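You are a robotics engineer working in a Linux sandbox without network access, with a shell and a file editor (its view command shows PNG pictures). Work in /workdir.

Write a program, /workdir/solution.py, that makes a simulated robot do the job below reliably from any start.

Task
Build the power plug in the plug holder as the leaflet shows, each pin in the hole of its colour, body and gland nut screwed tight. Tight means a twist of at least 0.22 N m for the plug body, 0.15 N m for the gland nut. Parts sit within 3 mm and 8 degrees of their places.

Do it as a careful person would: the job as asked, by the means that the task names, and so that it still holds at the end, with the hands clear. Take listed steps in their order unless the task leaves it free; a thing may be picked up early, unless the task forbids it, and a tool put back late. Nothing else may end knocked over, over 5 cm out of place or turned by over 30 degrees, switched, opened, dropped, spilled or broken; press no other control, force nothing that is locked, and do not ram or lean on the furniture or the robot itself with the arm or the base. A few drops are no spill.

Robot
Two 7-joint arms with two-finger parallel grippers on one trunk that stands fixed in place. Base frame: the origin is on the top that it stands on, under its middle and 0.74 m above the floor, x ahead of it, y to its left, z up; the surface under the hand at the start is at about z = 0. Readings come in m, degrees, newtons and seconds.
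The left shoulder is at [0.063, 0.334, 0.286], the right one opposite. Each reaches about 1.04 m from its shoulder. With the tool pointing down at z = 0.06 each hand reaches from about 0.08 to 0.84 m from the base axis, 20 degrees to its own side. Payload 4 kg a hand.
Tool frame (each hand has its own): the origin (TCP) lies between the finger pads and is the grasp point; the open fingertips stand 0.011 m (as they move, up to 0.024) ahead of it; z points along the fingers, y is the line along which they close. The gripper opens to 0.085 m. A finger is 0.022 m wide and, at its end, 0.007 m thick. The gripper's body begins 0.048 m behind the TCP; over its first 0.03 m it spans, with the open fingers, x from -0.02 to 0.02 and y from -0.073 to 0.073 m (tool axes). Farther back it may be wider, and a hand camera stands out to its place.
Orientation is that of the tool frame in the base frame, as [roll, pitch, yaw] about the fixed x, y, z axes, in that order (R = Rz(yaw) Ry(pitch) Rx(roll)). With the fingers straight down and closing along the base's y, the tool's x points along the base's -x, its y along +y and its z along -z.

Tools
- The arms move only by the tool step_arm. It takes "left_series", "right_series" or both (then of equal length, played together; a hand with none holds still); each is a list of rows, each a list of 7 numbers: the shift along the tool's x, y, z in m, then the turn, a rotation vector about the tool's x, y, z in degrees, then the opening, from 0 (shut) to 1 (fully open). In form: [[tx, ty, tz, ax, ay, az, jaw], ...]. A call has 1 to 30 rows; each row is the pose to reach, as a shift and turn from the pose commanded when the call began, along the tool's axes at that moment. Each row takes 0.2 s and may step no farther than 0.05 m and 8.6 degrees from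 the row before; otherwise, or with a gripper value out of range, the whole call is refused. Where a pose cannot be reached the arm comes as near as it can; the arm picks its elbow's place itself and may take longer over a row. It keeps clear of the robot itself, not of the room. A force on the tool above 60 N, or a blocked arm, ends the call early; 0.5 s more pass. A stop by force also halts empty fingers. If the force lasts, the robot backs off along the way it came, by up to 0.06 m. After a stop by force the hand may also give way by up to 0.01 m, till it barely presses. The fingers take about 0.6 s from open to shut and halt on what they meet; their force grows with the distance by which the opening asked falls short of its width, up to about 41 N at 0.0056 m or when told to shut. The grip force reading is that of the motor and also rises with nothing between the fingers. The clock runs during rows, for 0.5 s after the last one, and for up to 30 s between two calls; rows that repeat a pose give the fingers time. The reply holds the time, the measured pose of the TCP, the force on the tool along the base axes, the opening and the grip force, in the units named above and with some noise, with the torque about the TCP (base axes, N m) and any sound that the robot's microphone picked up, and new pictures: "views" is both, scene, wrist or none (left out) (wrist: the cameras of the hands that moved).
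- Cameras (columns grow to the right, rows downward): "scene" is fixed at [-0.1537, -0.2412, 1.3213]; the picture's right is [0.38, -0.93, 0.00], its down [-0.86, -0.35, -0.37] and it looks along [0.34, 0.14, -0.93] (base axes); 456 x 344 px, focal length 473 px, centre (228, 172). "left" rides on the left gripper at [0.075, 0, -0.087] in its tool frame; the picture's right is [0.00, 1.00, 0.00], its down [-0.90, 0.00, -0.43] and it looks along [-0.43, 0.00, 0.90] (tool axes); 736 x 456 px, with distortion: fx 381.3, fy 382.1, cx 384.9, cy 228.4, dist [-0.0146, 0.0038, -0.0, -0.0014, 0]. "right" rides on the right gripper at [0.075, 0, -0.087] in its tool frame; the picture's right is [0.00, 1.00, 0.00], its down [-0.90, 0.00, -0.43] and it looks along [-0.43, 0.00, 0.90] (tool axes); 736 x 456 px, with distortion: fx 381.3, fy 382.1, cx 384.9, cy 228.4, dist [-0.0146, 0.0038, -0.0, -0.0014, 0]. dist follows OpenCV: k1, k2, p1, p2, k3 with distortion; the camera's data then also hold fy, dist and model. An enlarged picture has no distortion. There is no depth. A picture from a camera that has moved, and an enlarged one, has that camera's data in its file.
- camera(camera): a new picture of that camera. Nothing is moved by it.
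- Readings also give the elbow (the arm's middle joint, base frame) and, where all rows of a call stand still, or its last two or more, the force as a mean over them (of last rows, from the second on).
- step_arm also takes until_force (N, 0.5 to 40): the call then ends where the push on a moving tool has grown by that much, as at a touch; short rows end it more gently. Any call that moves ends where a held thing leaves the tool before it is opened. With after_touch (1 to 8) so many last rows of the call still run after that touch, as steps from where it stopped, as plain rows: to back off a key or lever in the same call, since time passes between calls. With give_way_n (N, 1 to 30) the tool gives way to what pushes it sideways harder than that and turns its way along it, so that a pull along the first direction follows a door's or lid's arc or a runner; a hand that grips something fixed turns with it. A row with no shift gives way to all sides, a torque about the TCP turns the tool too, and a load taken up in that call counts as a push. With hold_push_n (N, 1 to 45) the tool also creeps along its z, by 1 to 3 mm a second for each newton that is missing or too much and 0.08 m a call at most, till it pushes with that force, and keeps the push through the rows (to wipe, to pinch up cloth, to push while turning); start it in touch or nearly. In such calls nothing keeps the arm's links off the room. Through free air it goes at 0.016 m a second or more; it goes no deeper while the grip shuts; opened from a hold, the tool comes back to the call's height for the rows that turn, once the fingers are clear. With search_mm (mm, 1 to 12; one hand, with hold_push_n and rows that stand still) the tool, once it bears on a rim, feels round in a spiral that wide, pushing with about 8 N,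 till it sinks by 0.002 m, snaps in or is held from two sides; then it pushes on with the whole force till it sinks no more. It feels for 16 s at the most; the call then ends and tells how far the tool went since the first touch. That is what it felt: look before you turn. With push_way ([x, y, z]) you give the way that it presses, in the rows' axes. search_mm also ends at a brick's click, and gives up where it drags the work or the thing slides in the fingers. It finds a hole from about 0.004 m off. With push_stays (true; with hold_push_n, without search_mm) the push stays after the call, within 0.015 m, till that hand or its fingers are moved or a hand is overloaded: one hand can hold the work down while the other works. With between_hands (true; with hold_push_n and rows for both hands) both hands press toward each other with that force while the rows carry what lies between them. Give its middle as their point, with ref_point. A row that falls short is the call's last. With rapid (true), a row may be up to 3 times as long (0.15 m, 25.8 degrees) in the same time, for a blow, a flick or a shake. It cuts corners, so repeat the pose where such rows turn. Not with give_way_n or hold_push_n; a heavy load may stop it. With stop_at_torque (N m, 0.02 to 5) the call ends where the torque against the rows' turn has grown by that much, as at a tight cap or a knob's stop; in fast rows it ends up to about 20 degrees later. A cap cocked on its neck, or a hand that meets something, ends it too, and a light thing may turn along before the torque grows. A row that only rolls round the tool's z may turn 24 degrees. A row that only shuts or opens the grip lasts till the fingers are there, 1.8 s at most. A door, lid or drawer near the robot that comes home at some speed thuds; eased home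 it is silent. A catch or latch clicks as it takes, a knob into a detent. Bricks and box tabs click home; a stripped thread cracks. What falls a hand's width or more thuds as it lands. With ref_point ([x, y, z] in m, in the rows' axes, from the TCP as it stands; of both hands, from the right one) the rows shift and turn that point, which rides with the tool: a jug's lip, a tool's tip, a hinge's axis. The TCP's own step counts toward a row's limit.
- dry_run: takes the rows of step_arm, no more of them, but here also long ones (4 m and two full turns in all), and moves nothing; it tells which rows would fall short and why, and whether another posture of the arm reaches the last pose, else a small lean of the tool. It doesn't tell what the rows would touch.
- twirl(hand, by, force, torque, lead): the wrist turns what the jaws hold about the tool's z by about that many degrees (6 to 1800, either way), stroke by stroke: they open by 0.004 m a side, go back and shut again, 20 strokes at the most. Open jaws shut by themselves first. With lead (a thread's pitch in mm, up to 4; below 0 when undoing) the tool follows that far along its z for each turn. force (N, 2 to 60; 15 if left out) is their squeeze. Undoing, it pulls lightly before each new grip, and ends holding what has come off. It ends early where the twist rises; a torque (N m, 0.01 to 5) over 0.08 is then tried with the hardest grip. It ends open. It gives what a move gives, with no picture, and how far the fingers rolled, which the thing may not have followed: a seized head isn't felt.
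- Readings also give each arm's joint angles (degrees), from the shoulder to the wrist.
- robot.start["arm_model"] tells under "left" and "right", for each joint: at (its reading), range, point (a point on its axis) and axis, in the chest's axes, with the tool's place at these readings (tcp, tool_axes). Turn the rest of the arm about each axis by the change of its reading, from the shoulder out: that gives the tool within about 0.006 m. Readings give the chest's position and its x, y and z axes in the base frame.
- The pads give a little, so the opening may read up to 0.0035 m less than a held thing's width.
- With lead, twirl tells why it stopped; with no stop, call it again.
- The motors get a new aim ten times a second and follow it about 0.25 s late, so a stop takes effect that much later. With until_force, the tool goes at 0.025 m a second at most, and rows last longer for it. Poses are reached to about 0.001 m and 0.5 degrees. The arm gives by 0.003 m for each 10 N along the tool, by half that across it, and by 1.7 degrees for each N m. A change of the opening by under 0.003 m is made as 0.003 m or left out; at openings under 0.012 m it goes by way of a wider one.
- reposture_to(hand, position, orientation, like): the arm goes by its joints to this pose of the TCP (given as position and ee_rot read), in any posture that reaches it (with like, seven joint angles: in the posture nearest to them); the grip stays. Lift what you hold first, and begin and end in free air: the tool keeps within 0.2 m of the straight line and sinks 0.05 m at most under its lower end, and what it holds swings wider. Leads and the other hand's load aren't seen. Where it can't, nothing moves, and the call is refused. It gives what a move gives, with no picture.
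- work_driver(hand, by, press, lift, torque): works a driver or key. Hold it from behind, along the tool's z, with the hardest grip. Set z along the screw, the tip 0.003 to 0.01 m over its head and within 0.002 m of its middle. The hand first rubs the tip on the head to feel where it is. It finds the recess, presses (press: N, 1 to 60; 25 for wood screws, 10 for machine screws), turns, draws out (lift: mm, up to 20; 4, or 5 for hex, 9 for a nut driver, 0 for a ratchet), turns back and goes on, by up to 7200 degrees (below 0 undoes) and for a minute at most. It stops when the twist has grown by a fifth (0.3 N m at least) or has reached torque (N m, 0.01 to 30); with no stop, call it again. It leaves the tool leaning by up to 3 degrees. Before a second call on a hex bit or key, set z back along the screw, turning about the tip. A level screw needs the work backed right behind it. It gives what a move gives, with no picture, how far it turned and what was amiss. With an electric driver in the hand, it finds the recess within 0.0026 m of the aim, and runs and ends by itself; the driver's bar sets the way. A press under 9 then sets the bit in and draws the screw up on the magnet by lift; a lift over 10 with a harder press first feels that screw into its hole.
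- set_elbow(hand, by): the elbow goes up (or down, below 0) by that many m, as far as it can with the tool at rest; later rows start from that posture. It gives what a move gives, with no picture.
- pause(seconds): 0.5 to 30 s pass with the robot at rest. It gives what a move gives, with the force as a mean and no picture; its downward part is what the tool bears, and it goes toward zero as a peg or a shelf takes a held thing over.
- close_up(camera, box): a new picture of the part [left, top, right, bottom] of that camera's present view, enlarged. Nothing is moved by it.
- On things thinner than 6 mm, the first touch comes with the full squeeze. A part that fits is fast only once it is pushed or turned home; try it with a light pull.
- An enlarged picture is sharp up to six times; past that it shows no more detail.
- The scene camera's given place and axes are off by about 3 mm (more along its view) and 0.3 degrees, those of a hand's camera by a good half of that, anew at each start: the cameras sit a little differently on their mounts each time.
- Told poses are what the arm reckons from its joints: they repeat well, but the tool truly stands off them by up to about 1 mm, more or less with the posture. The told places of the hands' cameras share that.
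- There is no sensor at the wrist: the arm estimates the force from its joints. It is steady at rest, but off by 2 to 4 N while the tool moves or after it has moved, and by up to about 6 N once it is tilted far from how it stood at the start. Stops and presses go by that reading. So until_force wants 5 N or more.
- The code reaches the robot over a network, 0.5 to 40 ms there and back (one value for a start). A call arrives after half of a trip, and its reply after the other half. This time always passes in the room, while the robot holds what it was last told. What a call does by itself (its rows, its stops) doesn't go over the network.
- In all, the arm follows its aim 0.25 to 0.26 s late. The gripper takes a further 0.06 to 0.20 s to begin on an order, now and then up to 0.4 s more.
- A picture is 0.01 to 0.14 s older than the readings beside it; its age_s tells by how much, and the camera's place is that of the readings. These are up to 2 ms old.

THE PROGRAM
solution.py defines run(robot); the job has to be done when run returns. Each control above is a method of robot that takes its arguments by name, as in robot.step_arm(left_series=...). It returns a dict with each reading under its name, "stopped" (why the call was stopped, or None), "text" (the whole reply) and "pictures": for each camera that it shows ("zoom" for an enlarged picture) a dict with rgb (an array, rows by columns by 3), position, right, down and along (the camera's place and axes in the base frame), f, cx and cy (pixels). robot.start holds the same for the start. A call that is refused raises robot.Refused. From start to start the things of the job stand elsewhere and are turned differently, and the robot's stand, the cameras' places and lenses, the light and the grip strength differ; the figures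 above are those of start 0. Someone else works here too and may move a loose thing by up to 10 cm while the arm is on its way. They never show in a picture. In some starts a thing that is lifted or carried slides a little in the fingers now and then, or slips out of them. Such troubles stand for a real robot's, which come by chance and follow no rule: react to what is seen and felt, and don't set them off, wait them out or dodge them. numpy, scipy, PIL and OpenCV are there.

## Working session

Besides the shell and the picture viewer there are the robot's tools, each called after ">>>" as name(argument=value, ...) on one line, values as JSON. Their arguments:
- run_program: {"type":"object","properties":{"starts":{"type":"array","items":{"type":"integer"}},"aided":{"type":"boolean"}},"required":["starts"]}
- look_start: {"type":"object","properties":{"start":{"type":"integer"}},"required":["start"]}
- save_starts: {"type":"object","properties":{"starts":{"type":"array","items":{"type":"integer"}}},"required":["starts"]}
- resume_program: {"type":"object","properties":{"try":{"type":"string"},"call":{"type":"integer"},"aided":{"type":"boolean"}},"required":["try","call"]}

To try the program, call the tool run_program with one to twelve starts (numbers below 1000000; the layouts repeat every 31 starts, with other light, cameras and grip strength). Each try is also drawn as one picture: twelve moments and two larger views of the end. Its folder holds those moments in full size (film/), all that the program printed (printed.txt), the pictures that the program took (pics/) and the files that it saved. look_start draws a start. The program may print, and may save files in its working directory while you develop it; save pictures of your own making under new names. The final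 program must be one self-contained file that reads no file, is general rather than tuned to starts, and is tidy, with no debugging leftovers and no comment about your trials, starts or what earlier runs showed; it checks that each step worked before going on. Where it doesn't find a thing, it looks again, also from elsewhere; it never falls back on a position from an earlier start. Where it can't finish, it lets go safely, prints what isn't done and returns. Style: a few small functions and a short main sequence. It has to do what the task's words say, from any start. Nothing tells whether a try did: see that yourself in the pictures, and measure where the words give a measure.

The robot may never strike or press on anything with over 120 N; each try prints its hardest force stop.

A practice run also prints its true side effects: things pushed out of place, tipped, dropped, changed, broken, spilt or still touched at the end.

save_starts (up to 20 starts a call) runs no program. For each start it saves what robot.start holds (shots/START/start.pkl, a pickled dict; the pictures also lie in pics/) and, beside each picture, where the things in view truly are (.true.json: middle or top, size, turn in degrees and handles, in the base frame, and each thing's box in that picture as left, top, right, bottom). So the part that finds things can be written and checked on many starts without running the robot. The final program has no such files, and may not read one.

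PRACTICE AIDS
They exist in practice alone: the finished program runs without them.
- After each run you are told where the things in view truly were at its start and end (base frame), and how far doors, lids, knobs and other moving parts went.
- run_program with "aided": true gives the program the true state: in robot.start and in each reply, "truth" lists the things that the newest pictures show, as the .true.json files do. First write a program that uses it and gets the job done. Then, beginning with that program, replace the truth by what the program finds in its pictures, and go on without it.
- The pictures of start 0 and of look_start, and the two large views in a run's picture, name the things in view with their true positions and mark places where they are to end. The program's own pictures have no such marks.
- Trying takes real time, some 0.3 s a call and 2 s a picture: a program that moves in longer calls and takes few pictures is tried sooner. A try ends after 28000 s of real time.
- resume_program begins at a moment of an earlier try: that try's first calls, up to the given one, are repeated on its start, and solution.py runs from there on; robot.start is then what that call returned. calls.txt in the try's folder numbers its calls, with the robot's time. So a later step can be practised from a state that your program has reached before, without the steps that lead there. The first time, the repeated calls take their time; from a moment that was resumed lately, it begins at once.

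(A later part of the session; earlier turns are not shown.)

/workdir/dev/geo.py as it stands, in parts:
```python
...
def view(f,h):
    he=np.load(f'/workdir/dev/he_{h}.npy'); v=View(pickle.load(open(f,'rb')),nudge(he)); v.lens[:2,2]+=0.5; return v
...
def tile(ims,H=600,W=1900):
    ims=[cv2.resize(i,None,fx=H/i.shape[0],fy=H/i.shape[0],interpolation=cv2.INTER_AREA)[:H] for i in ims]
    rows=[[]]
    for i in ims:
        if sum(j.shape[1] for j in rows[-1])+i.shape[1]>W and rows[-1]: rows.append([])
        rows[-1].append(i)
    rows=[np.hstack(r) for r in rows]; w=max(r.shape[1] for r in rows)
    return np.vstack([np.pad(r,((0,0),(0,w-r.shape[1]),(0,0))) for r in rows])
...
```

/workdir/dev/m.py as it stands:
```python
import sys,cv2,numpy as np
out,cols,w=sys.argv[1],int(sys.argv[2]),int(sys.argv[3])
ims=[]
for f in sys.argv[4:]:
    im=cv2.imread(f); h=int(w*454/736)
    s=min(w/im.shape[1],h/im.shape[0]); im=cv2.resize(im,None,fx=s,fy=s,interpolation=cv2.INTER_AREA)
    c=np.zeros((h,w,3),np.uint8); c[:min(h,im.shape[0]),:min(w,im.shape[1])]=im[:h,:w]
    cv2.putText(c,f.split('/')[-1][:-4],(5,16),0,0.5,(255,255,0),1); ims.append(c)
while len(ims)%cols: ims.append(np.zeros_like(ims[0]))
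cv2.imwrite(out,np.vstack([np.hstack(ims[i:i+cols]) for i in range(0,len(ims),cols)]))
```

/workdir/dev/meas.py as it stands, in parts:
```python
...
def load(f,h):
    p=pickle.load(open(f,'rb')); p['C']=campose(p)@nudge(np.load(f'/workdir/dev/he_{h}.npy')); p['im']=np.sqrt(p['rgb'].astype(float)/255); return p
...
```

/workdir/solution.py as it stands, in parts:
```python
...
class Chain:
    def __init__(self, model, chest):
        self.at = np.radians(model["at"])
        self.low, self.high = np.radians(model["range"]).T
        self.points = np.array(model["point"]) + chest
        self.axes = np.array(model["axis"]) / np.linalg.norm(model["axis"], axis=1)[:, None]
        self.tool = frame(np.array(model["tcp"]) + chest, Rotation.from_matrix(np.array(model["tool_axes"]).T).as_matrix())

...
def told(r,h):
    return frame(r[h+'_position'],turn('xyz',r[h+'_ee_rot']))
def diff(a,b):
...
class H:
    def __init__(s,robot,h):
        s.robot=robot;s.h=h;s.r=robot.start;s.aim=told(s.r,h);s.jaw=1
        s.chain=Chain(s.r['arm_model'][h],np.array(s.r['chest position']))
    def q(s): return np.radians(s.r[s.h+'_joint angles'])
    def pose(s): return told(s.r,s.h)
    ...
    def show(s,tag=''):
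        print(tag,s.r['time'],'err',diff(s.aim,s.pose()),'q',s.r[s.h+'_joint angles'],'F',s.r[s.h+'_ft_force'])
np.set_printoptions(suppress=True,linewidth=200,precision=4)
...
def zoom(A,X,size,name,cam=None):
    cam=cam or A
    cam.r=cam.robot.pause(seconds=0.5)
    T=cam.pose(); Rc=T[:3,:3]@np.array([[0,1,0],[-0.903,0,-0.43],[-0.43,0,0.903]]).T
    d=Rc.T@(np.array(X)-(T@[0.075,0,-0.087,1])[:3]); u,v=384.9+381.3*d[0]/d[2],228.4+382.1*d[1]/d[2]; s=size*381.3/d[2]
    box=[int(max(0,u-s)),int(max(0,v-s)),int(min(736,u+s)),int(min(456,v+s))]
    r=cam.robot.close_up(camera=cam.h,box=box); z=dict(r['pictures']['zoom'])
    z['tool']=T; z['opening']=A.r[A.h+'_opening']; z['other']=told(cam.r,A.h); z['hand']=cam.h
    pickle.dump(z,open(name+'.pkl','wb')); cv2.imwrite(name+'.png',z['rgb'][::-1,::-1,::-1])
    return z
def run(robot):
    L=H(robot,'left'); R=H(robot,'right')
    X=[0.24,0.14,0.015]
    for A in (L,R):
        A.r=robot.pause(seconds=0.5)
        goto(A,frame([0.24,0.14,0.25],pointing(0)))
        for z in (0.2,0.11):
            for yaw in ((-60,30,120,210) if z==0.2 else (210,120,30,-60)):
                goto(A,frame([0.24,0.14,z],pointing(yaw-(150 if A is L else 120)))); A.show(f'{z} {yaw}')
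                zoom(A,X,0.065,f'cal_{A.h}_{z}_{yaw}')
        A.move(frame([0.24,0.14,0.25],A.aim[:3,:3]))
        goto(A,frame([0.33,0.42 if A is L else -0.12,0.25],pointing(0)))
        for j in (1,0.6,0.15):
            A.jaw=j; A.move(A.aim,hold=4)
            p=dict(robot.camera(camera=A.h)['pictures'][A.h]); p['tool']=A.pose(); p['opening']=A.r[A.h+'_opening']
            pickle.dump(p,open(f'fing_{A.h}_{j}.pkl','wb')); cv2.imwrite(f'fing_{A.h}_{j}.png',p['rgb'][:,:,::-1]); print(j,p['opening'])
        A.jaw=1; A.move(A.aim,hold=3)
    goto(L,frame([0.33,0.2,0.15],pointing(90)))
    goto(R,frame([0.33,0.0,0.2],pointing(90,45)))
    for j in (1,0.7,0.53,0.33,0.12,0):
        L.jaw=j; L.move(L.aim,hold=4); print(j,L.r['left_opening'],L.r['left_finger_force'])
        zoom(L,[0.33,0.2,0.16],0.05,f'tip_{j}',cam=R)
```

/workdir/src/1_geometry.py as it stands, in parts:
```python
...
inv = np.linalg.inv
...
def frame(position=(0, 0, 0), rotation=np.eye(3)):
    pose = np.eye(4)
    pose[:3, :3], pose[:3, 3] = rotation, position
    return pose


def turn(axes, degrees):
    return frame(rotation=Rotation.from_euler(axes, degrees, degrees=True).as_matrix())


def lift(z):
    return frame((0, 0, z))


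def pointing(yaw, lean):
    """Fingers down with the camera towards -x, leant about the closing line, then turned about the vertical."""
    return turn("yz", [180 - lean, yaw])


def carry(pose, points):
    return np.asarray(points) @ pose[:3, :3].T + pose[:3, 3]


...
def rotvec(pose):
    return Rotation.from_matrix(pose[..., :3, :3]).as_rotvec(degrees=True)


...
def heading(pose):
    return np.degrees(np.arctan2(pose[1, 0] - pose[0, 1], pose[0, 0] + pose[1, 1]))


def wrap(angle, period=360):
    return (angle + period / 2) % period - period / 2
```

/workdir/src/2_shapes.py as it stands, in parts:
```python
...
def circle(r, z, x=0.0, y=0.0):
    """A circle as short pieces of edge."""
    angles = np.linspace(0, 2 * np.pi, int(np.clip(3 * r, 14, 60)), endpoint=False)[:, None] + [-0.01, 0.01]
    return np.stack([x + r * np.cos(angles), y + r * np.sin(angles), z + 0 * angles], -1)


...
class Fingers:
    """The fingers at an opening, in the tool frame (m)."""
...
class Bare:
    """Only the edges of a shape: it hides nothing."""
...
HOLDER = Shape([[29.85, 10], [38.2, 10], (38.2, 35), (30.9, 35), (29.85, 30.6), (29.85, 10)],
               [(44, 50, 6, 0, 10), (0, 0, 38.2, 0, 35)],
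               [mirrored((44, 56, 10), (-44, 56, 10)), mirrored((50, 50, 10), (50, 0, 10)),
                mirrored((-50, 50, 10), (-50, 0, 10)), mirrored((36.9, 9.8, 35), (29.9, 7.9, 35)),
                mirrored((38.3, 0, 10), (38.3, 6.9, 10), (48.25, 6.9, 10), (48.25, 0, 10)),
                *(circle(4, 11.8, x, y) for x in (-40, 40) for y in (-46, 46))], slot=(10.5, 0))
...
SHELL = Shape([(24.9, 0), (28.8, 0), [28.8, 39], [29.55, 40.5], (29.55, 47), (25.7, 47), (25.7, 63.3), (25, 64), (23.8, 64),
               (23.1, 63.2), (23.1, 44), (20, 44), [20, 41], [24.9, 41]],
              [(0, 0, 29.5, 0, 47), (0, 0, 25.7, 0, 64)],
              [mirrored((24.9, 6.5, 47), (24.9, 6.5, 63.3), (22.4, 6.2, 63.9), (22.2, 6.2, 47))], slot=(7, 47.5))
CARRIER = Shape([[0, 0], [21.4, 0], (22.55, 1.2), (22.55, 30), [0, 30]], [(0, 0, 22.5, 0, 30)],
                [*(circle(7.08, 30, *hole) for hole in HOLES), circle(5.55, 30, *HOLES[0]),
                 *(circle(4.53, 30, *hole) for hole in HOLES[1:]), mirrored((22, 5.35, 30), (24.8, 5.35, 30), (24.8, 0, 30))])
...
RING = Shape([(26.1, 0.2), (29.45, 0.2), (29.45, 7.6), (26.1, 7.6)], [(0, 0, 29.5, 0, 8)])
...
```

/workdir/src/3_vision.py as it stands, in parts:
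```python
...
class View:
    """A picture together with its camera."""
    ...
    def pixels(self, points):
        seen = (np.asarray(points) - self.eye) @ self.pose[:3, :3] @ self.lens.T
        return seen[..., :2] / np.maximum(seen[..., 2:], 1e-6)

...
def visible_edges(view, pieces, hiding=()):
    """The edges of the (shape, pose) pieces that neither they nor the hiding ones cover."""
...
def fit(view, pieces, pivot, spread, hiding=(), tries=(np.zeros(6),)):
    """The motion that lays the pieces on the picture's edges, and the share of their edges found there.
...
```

```bash
cd /workdir && cat > dev/x_lib.py <<'EOF'

# ---- experiment library
import pickle, time
np.set_printoptions(suppress=True, linewidth=200, precision=2)
class Chain:
    def __init__(self, model, chest):
        self.at = np.radians(model["at"])
        self.low, self.high = np.radians(model["range"]).T
        self.points = np.array(model["point"]) + chest
        self.axes = np.array(model["axis"]) / np.linalg.norm(model["axis"], axis=1)[:, None]
        self.tool = frame(np.array(model["tcp"]) + chest, Rotation.from_matrix(np.array(model["tool_axes"]).T).as_matrix())

    def forward(self, q):
        q = np.atleast_2d(q)
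        rot, shift = np.tile(np.eye(3), (len(q), 1, 1)), np.zeros((len(q), 3))
        points, axes = [], []
        for i in range(7):
            points.append(rot @ self.points[i] + shift)
            axes.append(rot @ self.axes[i])
            k = np.cross(np.eye(3), self.axes[i])
            a = (q[:, i] - self.at[i])[:, None, None]
            rot = rot @ (np.eye(3) + np.sin(a) * k + (1 - np.cos(a)) * (k @ k))
            shift = points[-1] - rot @ self.points[i]
        tool = np.tile(np.eye(4), (len(q), 1, 1))
        tool[:, :3, :3], tool[:, :3, 3] = rot @ self.tool[:3, :3], rot @ self.tool[:3, 3] + shift
        return np.stack(points, 1), np.stack(axes, 1), tool

    def solve(self, goal, q, rounds=30):
        q = np.array(np.atleast_2d(q), float)
        goal = np.broadcast_to(goal, (len(q), 4, 4))
        for _ in range(rounds):
            points, axes, tool = self.forward(q)
            miss = np.hstack([goal[:, :3, 3] - tool[:, :3, 3], 0.3 * Rotation.from_matrix(goal[:, :3, :3] @ tool[:, :3, :3].transpose(0, 2, 1)).as_rotvec()])
            jac = np.concatenate([np.cross(axes, tool[:, None, :3, 3] - points), 0.3 * axes], 2)
            step = (jac @ np.linalg.solve(jac.transpose(0, 2, 1) @ jac + 1e-4 * np.eye(6), miss[..., None]))[..., 0]
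            q = np.clip(q + step / np.maximum(1, np.abs(step).max(1, keepdims=True) / 0.4), self.low + 0.05, self.high - 0.05)
        return q, np.linalg.norm(miss, axis=1) < 1e-3

def six(p): return np.r_[p[:3,3]*1000, rotvec(p)]
COUNT=[0]
def overlay(name, view, pieces, hiding=()):
    im=view.rgb[:,:,::-1].copy()
    for u in view.pixels(visible_edges(view,pieces,hiding).mean(1)): cv2.circle(im,tuple(np.int32(u*8)),5,(255,255,0),-1,cv2.LINE_AA,3)
    COUNT[0]+=1; cv2.imwrite(f'o{COUNT[0]:02d}_{name}.png',im[::-1,::-1])
CAM=frame((0.075,0,-0.0873),np.array([[0,1,0],[-0.9028,0,-0.43],[-0.43,0,0.9028]]).T)
class H:
    def __init__(s,robot,h):
        s.robot=robot;s.h=h;s.r=robot.start;s.aim=s.pose;s.jaw=1 if s.opening>0.08 else 0
        s.chain=Chain(MODEL[h],np.array(s.r['chest position'])); s.mount=np.eye(4)
    q=property(lambda s: np.radians(s.r[s.h+'_joint angles']))
    pose=property(lambda s: frame(s.r[s.h+'_position'])@turn('xyz',s.r[s.h+'_ee_rot']))
    opening=property(lambda s: s.r[s.h+'_opening'])
    def move(s,goal,step=0.04,hold=0,**kw):
        d=inv(s.aim)@goal; rv=rotvec(d)
        n=int(min(30-hold,max(np.ceil(np.linalg.norm(d[:3,3])/step),np.ceil(np.linalg.norm(rv)/8),1)))
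        rows=[list(d[:3,3]*(i+1)/n)+list(rv*(i+1)/n)+[s.jaw] for i in range(n)]
        rows+=rows[-1:]*hold
        s.r=s.robot.step_arm(**{s.h+'_series':rows},views='none',**kw); s.aim=goal.copy()
        if s.r['stopped']: print('   stopped:',s.r['stopped']); s.aim=s.pose
        return s.r
    def grip(s,width):
        s.jaw=float(np.clip(width/0.085,0,1)); s.move(s.aim,hold=1)
    def goto(s,goal,w=0.3):
        rng=np.random.default_rng(0)
        q,ok=s.chain.solve(goal,np.vstack([s.q,rng.uniform(s.chain.low,s.chain.high,(200,7))*0.7]))
        q=q[ok]; el=s.chain.forward(q)[0][:,3,2]
        q=q[(-el*10+np.abs(q-s.q).sum(1)*w).argmin()]
        s.r=s.robot.reposture_to(hand=s.h,position=list(goal[:3,3]),orientation=list(Rotation.from_matrix(goal[:3,:3]).as_euler('xyz',degrees=True)),like=list(np.degrees(q)))
        s.aim=goal.copy()
    def show(s,tag=''):
        print(' ',tag,s.r['time'],'p',s.pose[:3,3]*1000,'err',six(inv(s.aim)@s.pose),'F',s.r[s.h+'_ft_force'],'T',s.r[s.h+'_torque'],'w',s.opening,s.r[s.h+'_finger_force'], s.r.get('sound',''))
    def look(s,points):
        s.r=s.robot.pause(seconds=0.5)
        d=carry(inv(s.pose@CAM),points); u=d[:,:2]/d[:,2:]*381.5+[384.9,228.4]
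        box=np.clip(np.r_[u.min(0)-12,u.max(0)+12],0,[736,456,736,456]).astype(int).tolist()
        s.r=s.robot.close_up(camera=s.h,box=box)
        return View(s.r['pictures']['zoom'],s.mount)
    def calibrate(s):
        s.r=s.robot.pause(seconds=0.5); s.r=s.robot.camera(camera=s.h); v=View(s.r['pictures'][s.h])
        m,sc=fit(v,[(Bare(Fingers(0.085)),s.pose)],v.pose,[1.2,1.2,2,.12,.12,.12]); s.mount=inv(v.pose)@inv(m)@v.pose
        print('mount',six(s.mount),round(sc,2))
    @property
    def fingers(s): return [(Fingers(s.opening),s.pose)]
def spins(period): return [np.r_[0,0,0,0,0,np.radians(a)] for a in period]
def locate(A,name,shape,pose,turns=(0,)):
    v=A.look(carry(pose,shape.hull)); m,sc=fit(v,[(shape,pose)],pose,[4,4,0.5,0.2,0.2,8],A.fingers,spins(turns))
    print('locate',name,six(inv(pose)@m@pose),round(sc,2)); overlay(name,v,[(shape,m@pose)],A.fingers); return m@pose
def truth(robot,name):
    t=[t for t in TRUTH if t['name']==name][0]
    return frame(t['centre'][:2]+[t['foot_top_z'][0]])@turn('z',t['yaw']-90)
def pick(A,name,shape,pose,yaw,tipz,width,gap=0.02,lean=0,squeeze=0.0,turns=(0,),up=0.16):
    """returns tool pose in the part's frame"""
    G=lambda p: frame(p[:3,3])@lift(tipz)@pointing(yaw,lean)@lift(-Fingers(width).tip)
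    A.goto(lift(up)@G(pose)); A.move(lift(shape.height-tipz+0.03)@G(pose))
    pose=locate(A,name,shape,pose,turns)
    A.jaw=min(1,(width+gap)/0.085); A.move(lift(shape.height-tipz+0.005)@G(pose),hold=2)
    A.move(G(pose),step=0.012); A.show('down')
    A.grip(squeeze); A.show('gripped')
    g=inv(pose)@A.pose
    A.move(lift(up)@G(pose),step=0.03); A.show('lifted'); return g
def line_up(A,name,shape,g,stack,holder,seat,hover,keyed=False):
    """hover with the part's bottom `hover` above its seat, measure both"""
    A.move(lift(hover)@holder@seat@g,step=0.02)
    v=A.look(np.vstack([carry(A.pose@inv(g),shape.hull),carry(holder@stack[-1][1],stack[-1][0].hull),carry(holder@lift(.035),RING.hull*1.3)]))
    held=A.pose@inv(g); below=[(s,holder@p) for s,p in stack]
    m,sc=fit(v,[(shape,held)],A.pose,[1.5,0.5,1.5,0.3,2,2 if keyed else 0.01],A.fingers+below); held=m@held
    print('held',name,six(inv(A.pose)@m@A.pose),round(sc,2))
    m2,sc=fit(v,below,holder,[2,2,0.7,0.2,0.2,1],A.fingers+[(shape,held)]); print('stack',six(inv(holder)@m2@holder),round(sc,2)); holder=m2@holder
    overlay(name+'_hover',v,[(shape,held)]+[(s,holder@p) for s,p in stack],A.fingers)
    return inv(held)@A.pose,holder
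def check(A,name,shape,stack,holder,seat):
    v=A.look(np.vstack([carry(holder@seat,shape.hull),carry(holder@lift(.035),RING.hull*1.3)]))
    below=[(s,holder@p) for s,p in stack]
    m2,sc=fit(v,below,holder,[2,2,0.7,0.2,0.2,1],A.fingers+[(shape,holder@seat)]); holder=m2@holder; below=[(s,holder@p) for s,p in stack]
    m,sc2=fit(v,[(shape,holder@seat)],holder@seat,[1,1,4,1,1,4],A.fingers+below)
    print('check',name,six(inv(holder@seat)@m@holder@seat),round(sc,2),round(sc2,2))
    overlay(name+'_check',v,below+[(shape,m@holder@seat)],A.fingers)
    return inv(holder)@m@holder@seat
EOF
python3 - <<'EOF'
import pickle,json
s=pickle.load(open('/workdir/shots/0/start.pkl','rb'))
open('/workdir/dev/x_data.py','w').write('MODEL='+repr(json.loads(json.dumps(s['arm_model'])))+'\nTRUTH='+repr(json.load(open('/workdir/shots/0/pics/000_scene.true.json'))['things'])+'\n')
print(s['arm_model']['left'])
EOF
cat > dev/x_main.py <<'EOF'
def run(robot):
    L=H(robot,'left'); R=H(robot,'right'); L.calibrate(); R.calibrate()
    L.goto(frame([0.33,0.45,0.35])@pointing(0,0))
    holder=frame([0.24,0.125,0])@turn('z',180); stack=[(HOLDER,np.eye(4))]
    R.goto(frame([0.24,0.125,0.2])@pointing(0,0)); holder=locate(R,'holder',HOLDER,holder)
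    p=truth(robot,'plug shell'); yaw=heading(p)+180
    g=pick(R,'shell',SHELL,p,yaw,0.032,0.059,gap=0.026)
    seat=lift(0.010); R.goto(lift(0.1)@holder@seat@g)
    g,holder=line_up(R,'shell',SHELL,g,stack,holder,seat,0.035,True)
    R.move(lift(0.028)@holder@seat@g,hold=1); R.show('above')
    R.move(lift(-0.004)@holder@seat@g,until_force=10); R.show('in'); print(R.r['text']); print('depth',six(inv(holder@seat)@R.pose@inv(g)))
    R.move(R.aim,hold=2); R.show('still')
    R.grip(0.085); R.show('open'); R.move(lift(0.05)@R.aim); R.show('up')
    stack.append((SHELL,check(R,'shell',SHELL,stack,holder,seat)))
    R.move(lift(0.06)@R.aim)
    p=truth(robot,'contact carrier'); yaw=heading(p)+180
    g=pick(R,'carrier',CARRIER,p,yaw,0.021,0.045,gap=0.026)
    seat=lift(0.054); R.goto(lift(0.1)@holder@seat@g)
    g,holder=line_up(R,'carrier',CARRIER,g,stack,holder,seat,0.032,True)
    R.move(lift(0.023)@holder@seat@g,hold=1); R.show('above')
    R.move(lift(-0.003)@holder@seat@g,until_force=10); R.show('in'); print('depth',six(inv(holder@seat)@R.pose@inv(g)))
    R.grip(0.085); R.show('open'); R.move(lift(0.05)@R.aim); R.show('up')
    stack.append((CARRIER,check(R,'carrier',CARRIER,stack,holder,seat)))
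    R.move(lift(0.08)@R.aim); R.goto(frame([0.33,-0.5,0.35])@pointing(0,0))
    pickle.dump((holder,[p for _,p in stack],L.mount,R.mount),open('state.pkl','wb'))
EOF
cat > dev/xb.sh <<'EOF'
cd /workdir; cat src/1_geometry.py src/2_shapes.py src/3_vision.py dev/x_data.py dev/x_lib.py dev/x_main.py > solution.py; python3 -c "import solution"
EOF
sh dev/xb.sh; python3 -c "
from solution import *
print(pointing(0,0)); print(pointing(0,30))"
```

```text
{'at': [39.35, 45.87, 3.68, 35.54, -2.68, 98.49, 142.88], 'range': [[-175.0, 175.0], [-126.0, 126.0], [-175.0, 175.0], [2.0, 145.0], [-175.0, 175.0], [-117.0, 117.0], [-175.0, 175.0]], 'point': [[0.06, 0.33, -0.1283], [0.0634, 0.3342, 0.0], [0.1842, 0.2434, 0.1465], [0.2972, 0.1425, 0.2927], [0.4575, 0.0129, 0.3238], [0.5408, -0.0506, 0.3397], [0.5411, -0.051, 0.1722]], 'axis': [[0.0, 0.0, -1.0], [0.634, 0.7733, 0.0], [0.555, -0.4551, 0.6963], [0.5982, 0.8, 0.046], [0.7876, -0.5976, 0.1503], [0.6045, 0.7966, -0.0001], [0.002, -0.0017, -1.0]], 'slides': [False, False, False, False, False, False, False], 'tcp': [0.5413, -0.0512, 0.0302], 'tool_axes': [[-1.0, 0.0013, -0.002], [0.0013, 1.0, -0.0017], [0.002, -0.0017, -1.0]]}
[[-1.  0.  0.  0.]
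 [ 0.  1.  0.  0.]
 [-0.  0. -1.  0.]
 [ 0.  0.  0.  1.]]
[[-0.87  0.    0.5   0.  ]
 [ 0.    1.    0.    0.  ]
 [-0.5   0.   -0.87  0.  ]
 [ 0.    0.    0.    1.  ]]
```

>>> run_program(starts=[0], aided=true)

```text
start 0: the program crashed; ended at 1 s after 2 calls; force stops 0; side effects: none; picture: runs/009_start0/film.png
truly, at the start (base frame, m): plug shell middle [0.262, 0.005, 0.032], turned 169.0 degrees; contact carrier middle [0.109, 0.142, 0.015], turned 171.0 degrees; green contact pin middle [0.23, -0.248, 0.049], turned -90.0 degrees; brown contact pin middle [0.23, -0.134, 0.048], turned -90.0 degrees; black contact pin middle [0.23, -0.286, 0.048], turned -90.0 degrees; grey contact pin middle [0.23, -0.172, 0.048], turned -90.0 degrees; blue contact pin middle [0.23, -0.21, 0.048], turned -90.0 degrees; pin retainer middle [0.408, 0.107, 0.006], turned -23.0 degrees; sealing ring middle [0.109, 0.029, 0.004], turned 86.0 degrees; clamping cage middle [0.447, -0.342, 0.012], turned -158.0 degrees; cable grommet middle [0.403, -0.171, 0.013], turned -177.0 degrees; plug body middle [0.317, 0.335, 0.03], turned 155.0 degrees; gland nut middle [0.103, -0.141, 0.017], turned -160.0 degrees; leaflet middle [0.594, 0.055, 0.133], turned -94.0 degrees; parts carton middle [0.605, -0.34, 0.075], turned -92.0 degrees
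truly, at the end (base frame, m): plug shell middle [0.262, 0.005, 0.032], turned 169.0 degrees; contact carrier middle [0.109, 0.142, 0.015], turned 171.0 degrees; green contact pin middle [0.23, -0.248, 0.049], turned -90.0 degrees; brown contact pin middle [0.23, -0.134, 0.048], turned -90.0 degrees; black contact pin middle [0.23, -0.286, 0.048], turned -90.0 degrees; grey contact pin middle [0.23, -0.172, 0.048], turned -90.0 degrees; blue contact pin middle [0.23, -0.21, 0.048], turned -90.0 degrees; pin retainer middle [0.408, 0.107, 0.006], turned -23.0 degrees; sealing ring middle [0.109, 0.029, 0.004], turned 86.0 degrees; clamping cage middle [0.447, -0.342, 0.012], turned -158.0 degrees; cable grommet middle [0.403, -0.171, 0.013], turned -177.0 degrees; plug body middle [0.317, 0.335, 0.03], turned 155.0 degrees; gland nut middle [0.103, -0.141, 0.017], turned -160.0 degrees; leaflet middle [0.594, 0.055, 0.133], turned -94.0 degrees; parts carton middle [0.605, -0.34, 0.075], turned -92.0 degrees
Traceback (most recent call last):
  File "solution.py", line 442, in run
    L=H(robot,'left'); R=H(robot,'right'); L.calibrate(); R.calibrate()
                                           ~~~~~~~~~~~^^
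  File "solution.py", line 402, in calibrate
    m,sc=fit(v,[(Bare(Fingers(0.085)),s.pose)],v.pose,[1.2,1.2,2,.12,.12,.12]); s.mount=inv(v.pose)@inv(m)@v.pose
                                      ^^^^^^
  File "solution.py", line 373, in <lambda>
    pose=property(lambda s: frame(s.r[s.h+'_position'])@turn('xyz',s.r[s.h+'_ee_rot']))
                                  ~~~^^^^^^^^^^^^^^^^^
KeyError: 'left_position'
```

```bash
cd /workdir && sed -i "s/s.r=s.robot.close_up(camera=s.h,box=box)/z=s.robot.close_up(camera=s.h,box=box)/; s/return View(s.r\['pictures'\]\['zoom'\]/return View(z['pictures']['zoom']/; s/s.r=s.robot.camera(camera=s.h); v=View(s.r\['pictures'\]\[s.h\])/v=View(s.robot.camera(camera=s.h)['pictures'][s.h])/" dev/x_lib.py && sh dev/xb.sh
```

```text
(no output)
```

>>> run_program(starts=[0], aided=true)

```text
start 0: the program ran to its end; ended at 78 s after 48 calls; force stops 0; side effects: none; picture: runs/010_start0/film.png
truly, at the start (base frame, m): plug shell middle [0.262, 0.005, 0.032], turned 169.0 degrees; contact carrier middle [0.109, 0.142, 0.015], turned 171.0 degrees; green contact pin middle [0.23, -0.248, 0.049], turned -90.0 degrees; brown contact pin middle [0.23, -0.134, 0.048], turned -90.0 degrees; black contact pin middle [0.23, -0.286, 0.048], turned -90.0 degrees; grey contact pin middle [0.23, -0.172, 0.048], turned -90.0 degrees; blue contact pin middle [0.23, -0.21, 0.048], turned -90.0 degrees; pin retainer middle [0.408, 0.107, 0.006], turned -23.0 degrees; sealing ring middle [0.109, 0.029, 0.004], turned 86.0 degrees; clamping cage middle [0.447, -0.342, 0.012], turned -158.0 degrees; cable grommet middle [0.403, -0.171, 0.013], turned -177.0 degrees; plug body middle [0.317, 0.335, 0.03], turned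 155.0 degrees; gland nut middle [0.103, -0.141, 0.017], turned -160.0 degrees; leaflet middle [0.594, 0.055, 0.133], turned -94.0 degrees; parts carton middle [0.605, -0.34, 0.075], turned -92.0 degrees
truly, at the end (base frame, m): plug shell middle [0.288, -0.044, 0.032], turned 171.0 degrees; contact carrier middle [0.099, 0.144, 0.015], turned 180.0 degrees; green contact pin middle [0.23, -0.248, 0.049], turned -90.0 degrees; brown contact pin middle [0.23, -0.134, 0.048], turned -90.0 degrees; black contact pin middle [0.23, -0.286, 0.048], turned -90.0 degrees; grey contact pin middle [0.23, -0.172, 0.048], turned -90.0 degrees; blue contact pin middle [0.23, -0.21, 0.048], turned -90.0 degrees; pin retainer middle [0.408, 0.107, 0.006], turned -23.0 degrees; sealing ring middle [0.109, 0.029, 0.004], turned 86.0 degrees; clamping cage middle [0.447, -0.342, 0.012], turned -158.0 degrees; cable grommet middle [0.403, -0.171, 0.013], turned -177.0 degrees; plug body middle [0.317, 0.335, 0.03], turned 155.0 degrees; gland nut middle [0.103, -0.141, 0.017], turned -160.0 degrees; parts carton middle [0.605, 0.46, 0.075], turned -87.0 degrees; parts carton middle [0.605, -0.34, 0.075], turned -92.0 degrees
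 [-0.16, -0.12, 0.13] w 0.0 31.5 
time: 35.7
left_position: [0.33, 0.4501, 0.3499]
left_ee_rot: [180.0, 0.1, -180.0]
left_ft_force: [0.6, -0.7, 1.3]
left_torque: [0.04, -0.05, 0.17]
left_opening: 0.0851
left_finger_force: 0.1
left_joint angles: [77.7, -29.8, 66.7, 102.2, 27.2, 90.3, 166.1]
left_elbow: [0.026, 0.531, 0.654]
right_position: [0.2418, 0.1255, 0.059]
right_ee_rot: [-179.9, 3.6, -175.0]
right_ft_force: [0.0, 0.0, 1.0]
right_torque: [-0.16, -0.12, 0.13]
right_opening: 0.0
right_finger_force: 31.5
right_joint angles: [77.5, 41.0, 11.4, 98.3, -6.5, 40.0, 121.0]
right_elbow: [0.1248, -0.0611, 0.6029]
right joints allow a turn about the tool's z of: [180.0, -110.0]
chest position: [0.0001, -0.0, 0.2858]
chest axes: [[1.0, 0.0, 0.0], [0.0, 1.0, 0.0], [0.0, 0.0, 1.0]]
depth [ 0.4   0.08 -3.95  0.06 -0.11  0.09]
  still 36.8 p [241.9 125.4  58.9] err [ 0.2  -0.11  0.04 -0.07  0.01 -0.19] F [0.0, 0.0, 0.9] T [-0.15, -0.08, 0.16] w 0.0 31.0 
  open 38.4 p [241.9 125.4  58.9] err [ 0.2  -0.11  0.04 -0.07  0.01 -0.19] F [0.0, -0.1, 0.9] T [-0.17, -0.11, 0.14] w 0.0851 0.0 
  up 39.3 p [241.8 125.5 108.6] err [ 0.31  0.    0.34 -0.07  0.01 -0.19] F [-0.1, -0.1, -0.8] T [-0.05, -0.24, 0.14] w 0.0851 0.1 
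check shell [ 0.78  1.82  4.06  0.86  0.76 -1.  ] 0.68 0.1
locate carrier [-2.47  0.76  0.77 -0.03 -0.05 -0.3 ] 0.88
  down 52.8 p [108.1 139.6  43.3] err [-0.04  0.24  0.15 -0.   -0.2  -0.1 ] F [0.9, -3.5, 1.2] T [0.48, 0.16, -0.09] w 0.0713 0.1 
  gripped 54.6 p [108.1 139.3  43.5] err [-0.34  0.29 -0.05 -0.1  -0.2  -0.1 ] F [0.2, -3.0, 0.3] T [0.48, -0.06, -0.06] w 0.0449 40.4 
  lifted 56.4 p [107.9 139.2 203.7] err [-0.47  0.11 -0.25 -0.1   0.   -0.1 ] F [0.6, 0.1, -0.7] T [-0.1, 0.01, 0.13] w 0.0449 40.9 
held carrier [ 0.8   0.14  1.89 -0.06 -1.59 -0.29] 0.09
stack [ 1.16  1.29 -0.    0.17  0.08  0.12] 0.39
  above 62.5 p [132.1 140.1 127.2] err [108.38  16.13  -3.31  -1.61   0.44  80.06] F [0.5, -1.1, 1.5] T [0.08, 0.11, 0.1] w 0.0 33.1 
  in 64.0 p [132.  139.8 100.7] err [108.47  15.83  -2.81  -1.61   0.44  80.06] F [1.7, -0.1, 1.2] T [-0.18, 0.2, 0.01] w 0.0 32.7 
depth [108.02 -16.96   2.36   0.27  -0.46 -80.08]
  open 65.6 p [131.9 139.8 100.9] err [108.58  15.83  -3.01  -1.61   0.44  80.06] F [1.7, -0.1, 1.1] T [-0.17, 0.21, 0.02] w 0.0847 0.0 
  up 66.5 p [132.2 139.7 151.8] err [108.29  15.73  -3.91  -1.76   0.45  80.06] F [0.2, -1.1, -0.4] T [-0.01, 0.13, -0.02] w 0.0847 0.0 
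check carrier [  0.65  -0.37 -10.12   0.23   0.26  -1.16] 0.44 0.1
```

```bash
cd /workdir && head -24 runs/010_start0/printed.txt; cut -c1-220 runs/010_start0/calls.txt; python3 dev/m.py dev/a.png 3 620 runs/010_start0/o*.png
```

```text
mount [ 0.32  2.18  2.56 -0.02  0.02  0.02] 0.78
mount [-0.21  0.41  1.02 -0.   -0.    0.02] 0.74
locate holder [-0.66 -0.67 -0.25 -0.07  0.14  0.1 ] 0.77
locate shell [ -2.93 -11.04   0.01   0.02  -0.02  -0.69] 0.11
  down 21.9 p [272.2   0.2  50.4] err [ 0.16 -0.12  0.6   0.1   0.    0.  ] F [0.5, -1.1, 2.5] T [0.15, 0.02, -0.08] w 0.0851 0.0 
  gripped 23.5 p [272.2  -0.3  50.9] err [-0.33 -0.02  0.1   0.1   0.    0.  ] F [-1.2, -0.7, 1.3] T [0.03, -0.11, -0.1] w 0.0 31.2 
  lifted 25.2 p [272.   -0.2 211.5] err [-0.27 -0.24 -0.5   0.1   0.1  -0.  ] F [1.0, -0.4, 0.5] T [0.03, 0.12, 0.1] w 0.0 31.0 
held shell [ 1.15 -0.07  1.73  0.06  3.51  4.15] 0.21
stack [-0.28  0.17  0.51 -0.03  0.04 -0.04] 0.8
  above 33.9 p [242.3 125.4  91.3] err [-0.23 -0.14 -0.33 -0.07  0.01 -0.19] F [0.7, -0.4, 1.3] T [-0.08, 0.08, 0.04] w 0.0 31.3 
  in 35.7 p [241.8 125.5  59. ] err [ 0.28  0.   -0.06  0.04  0.11 -0.09] F [0.0, 0.0, 1.0] T [-0.16, -0.12, 0.13] w 0.0 31.5 
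time: 35.7
left_position: [0.33, 0.4501, 0.3499]
left_ee_rot: [180.0, 0.1, -180.0]
left_ft_force: [0.6, -0.7, 1.3]
left_torque: [0.04, -0.05, 0.17]
left_opening: 0.0851
left_finger_force: 0.1
left_joint angles: [77.7, -29.8, 66.7, 102.2, 27.2, 90.3, 166.1]
left_elbow: [0.026, 0.531, 0.654]
right_position: [0.2418, 0.1255, 0.059]
right_ee_rot: [-179.9, 3.6, -175.0]
right_ft_force: [0.0, 0.0, 1.0]
right_torque: [-0.16, -0.12, 0.13]
1 1.1 s pause
2 1.1 s camera
3 2.2 s pause
4 2.3 s camera
5 6.4 s reposture_to
6 10.4 s reposture_to
7 11.4 s pause
8 11.4 s close_up
9 17.1 s reposture_to
10 18.2 s step_arm
11 19.3 s pause
12 19.3 s close_up
13 20.6 s step_arm
14 21.9 s step_arm
15 23.5 s step_arm
16 25.2 s step_arm
17 30.3 s reposture_to
18 31.7 s step_arm
19 32.7 s pause
20 32.8 s close_up
21 33.9 s step_arm
22 35.7 s step_arm
23 36.8 s step_arm
24 38.4 s step_arm
25 39.3 s step_arm
26 40.3 s pause
27 40.4 s close_up
28 41.5 s step_arm
29 48.2 s reposture_to
30 49.5 s step_arm
31 50.5 s pause
32 50.6 s close_up
33 51.8 s step_arm
34 52.8 s step_arm
35 54.6 s step_arm
36 56.4 s step_arm
37 58.9 s reposture_to
38 60.2 s step_arm
39 61.3 s pause
40 61.3 s close_up
41 62.5 s step_arm
42 64.0 s step_arm
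43 65.6 s step_arm
44 66.5 s step_arm
45 67.6 s pause
46 67.6 s close_up
47 68.9 s step_arm
48 78.2 s reposture_to
```

View /workdir/dev/a.png

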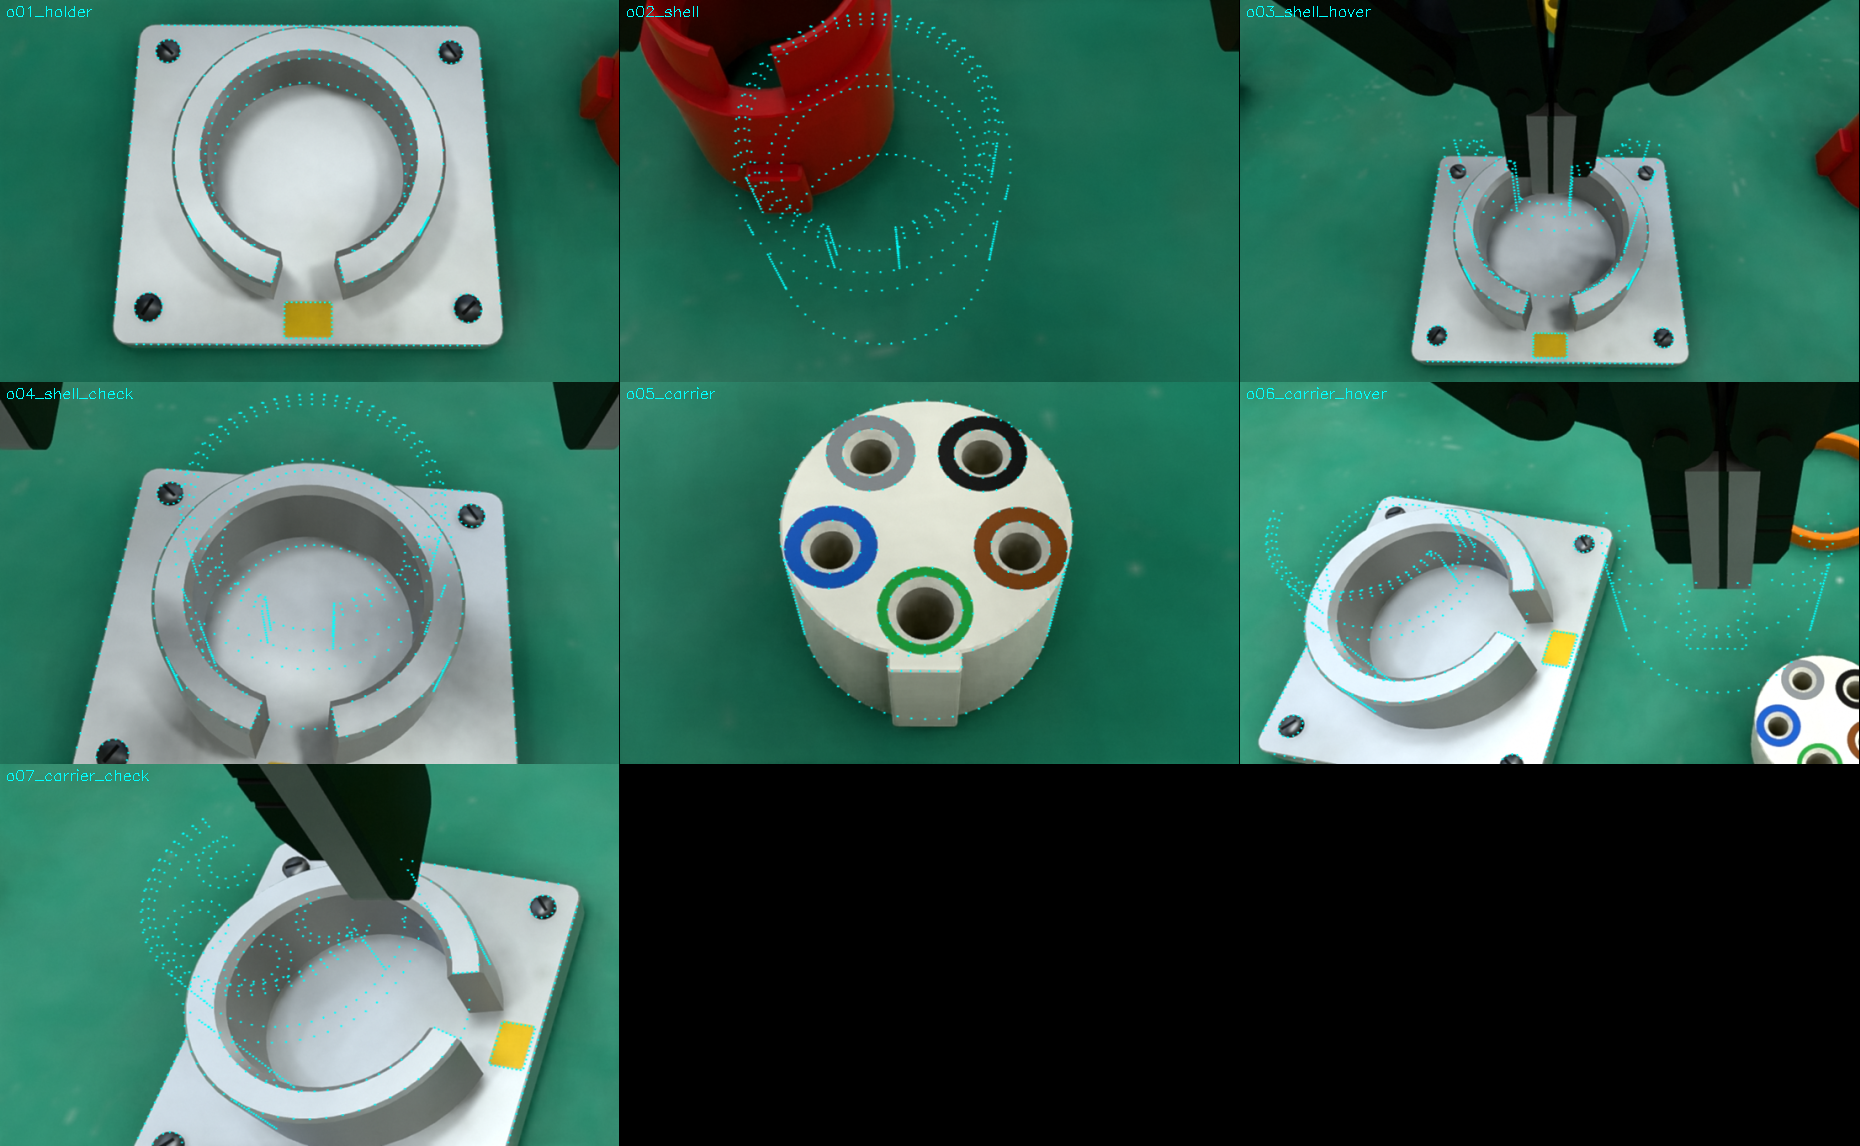

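View /workdir/runs/010_start0/film.png

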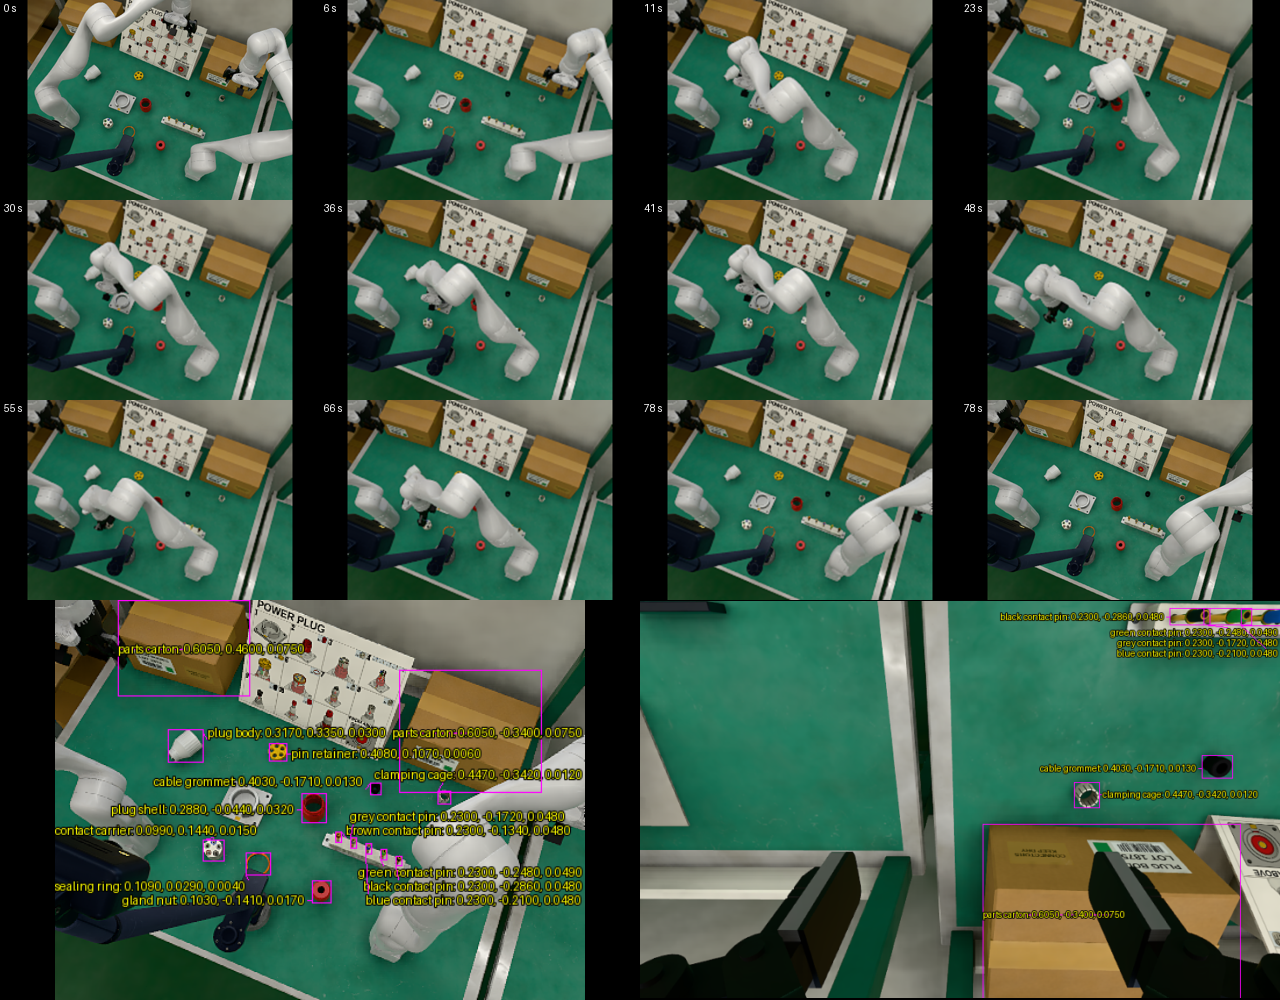

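```bash
cd /workdir && python3 - <<'EOF'
s=open('dev/x_lib.py').read()
s=s.replace("""        s.aim=goal.copy()
    def show""","""        s.aim=goal.copy()
        if s.r['stopped']: print('   stopped:',s.r['stopped']); print(s.r['text'][:300]); s.aim=s.pose
    def show""")
s=s.replace("""    A.goto(lift(up)@G(pose)); A.move(lift(shape.height-tipz+0.03)@G(pose))
    pose=locate""","""    A.jaw=1; A.move(A.aim,hold=1)
    A.goto(lift(up)@G(pose))
    for k in range(3):
        tr=A.robot.camera(camera=A.h)['truth']; tr=tr['things'] if isinstance(tr,dict) else tr
        t=[t for t in tr if name in t['name']][0]; print('truth',t['centre'],t['yaw'],t['tilt'])
        new=frame(t['centre'][:2]+[t['foot_top_z'][0]])@turn('z',t['yaw']-90)
        if keyed: yaw+=wrap(heading(new)-heading(pose))
        moved=np.linalg.norm((new-pose)[:3,3])>0.004; pose=new
        A.move(lift(shape.height-tipz+0.03)@G(pose))
        if k and not moved: break
    pose=locate""").replace("turns=(0,),up=0.16)","turns=(0,),up=0.12,keyed=False)")
s+='''
def fetch(A,name,shape,yaw,tipz,width,to,**kw):
    p=truth(None,name)
    for k in range(3):
        g=pick(A,name,shape,p,heading(p)+180 if kw.get('keyed') else yaw,tipz,width,**kw)
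        if A.opening>0.7*width: A.goto(to(g)); A.show('carried')
        if A.opening>0.7*width: return g
        print('LOST',name)
'''
s=s.replace("if t['name']==name][0]","if name in t['name']][0]")
open('dev/x_lib.py','w').write(s)
EOF
cat > dev/x_main.py <<'EOF'
def run(robot):
    L=H(robot,'left'); R=H(robot,'right'); L.calibrate(); R.calibrate()
    L.goto(frame([0.33,0.45,0.35])@pointing(0,0))
    holder=frame([0.24,0.125,0])@turn('z',180); stack=[(HOLDER,np.eye(4))]
    R.goto(frame([0.24,0.125,0.2])@pointing(0,0)); holder=locate(R,'holder',HOLDER,holder)
    seat=lift(0.010)
    g=fetch(R,'shell',SHELL,0,0.032,0.059,lambda g:lift(0.1)@holder@seat@g,gap=0.026,keyed=True)
    g,holder=line_up(R,'shell',SHELL,g,stack,holder,seat,0.035,True)
    R.move(lift(0.028)@holder@seat@g,hold=1); R.show('above')
    R.move(lift(-0.004)@holder@seat@g,until_force=10); R.show('in'); print('depth',six(inv(holder@seat)@R.pose@inv(g)))
    R.move(R.aim,hold=2); R.show('still')
    R.grip(0.085); R.show('open'); R.move(lift(0.05)@R.aim); R.show('up')
    stack.append((SHELL,check(R,'shell',SHELL,stack,holder,seat)))
    R.move(lift(0.06)@R.aim)
    seat=lift(0.054)
    g=fetch(R,'carrier',CARRIER,0,0.021,0.045,lambda g:lift(0.06)@holder@seat@g,gap=0.026,keyed=True)
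    g,holder=line_up(R,'carrier',CARRIER,g,stack,holder,seat,0.032,True)
    R.move(lift(0.023)@holder@seat@g,hold=1); R.show('above')
    R.move(lift(-0.003)@holder@seat@g,until_force=10); R.show('in'); print('depth',six(inv(holder@seat)@R.pose@inv(g)))
    R.grip(0.085); R.show('open'); R.move(lift(0.05)@R.aim); R.show('up')
    stack.append((CARRIER,check(R,'carrier',CARRIER,stack,holder,seat)))
    R.move(lift(0.08)@R.aim); R.goto(frame([0.33,-0.5,0.35])@pointing(0,0))
    pickle.dump((holder,[p for _,p in stack],L.mount,R.mount),open('state.pkl','wb'))
EOF
sh dev/xb.sh
```

```text
(no output)
```

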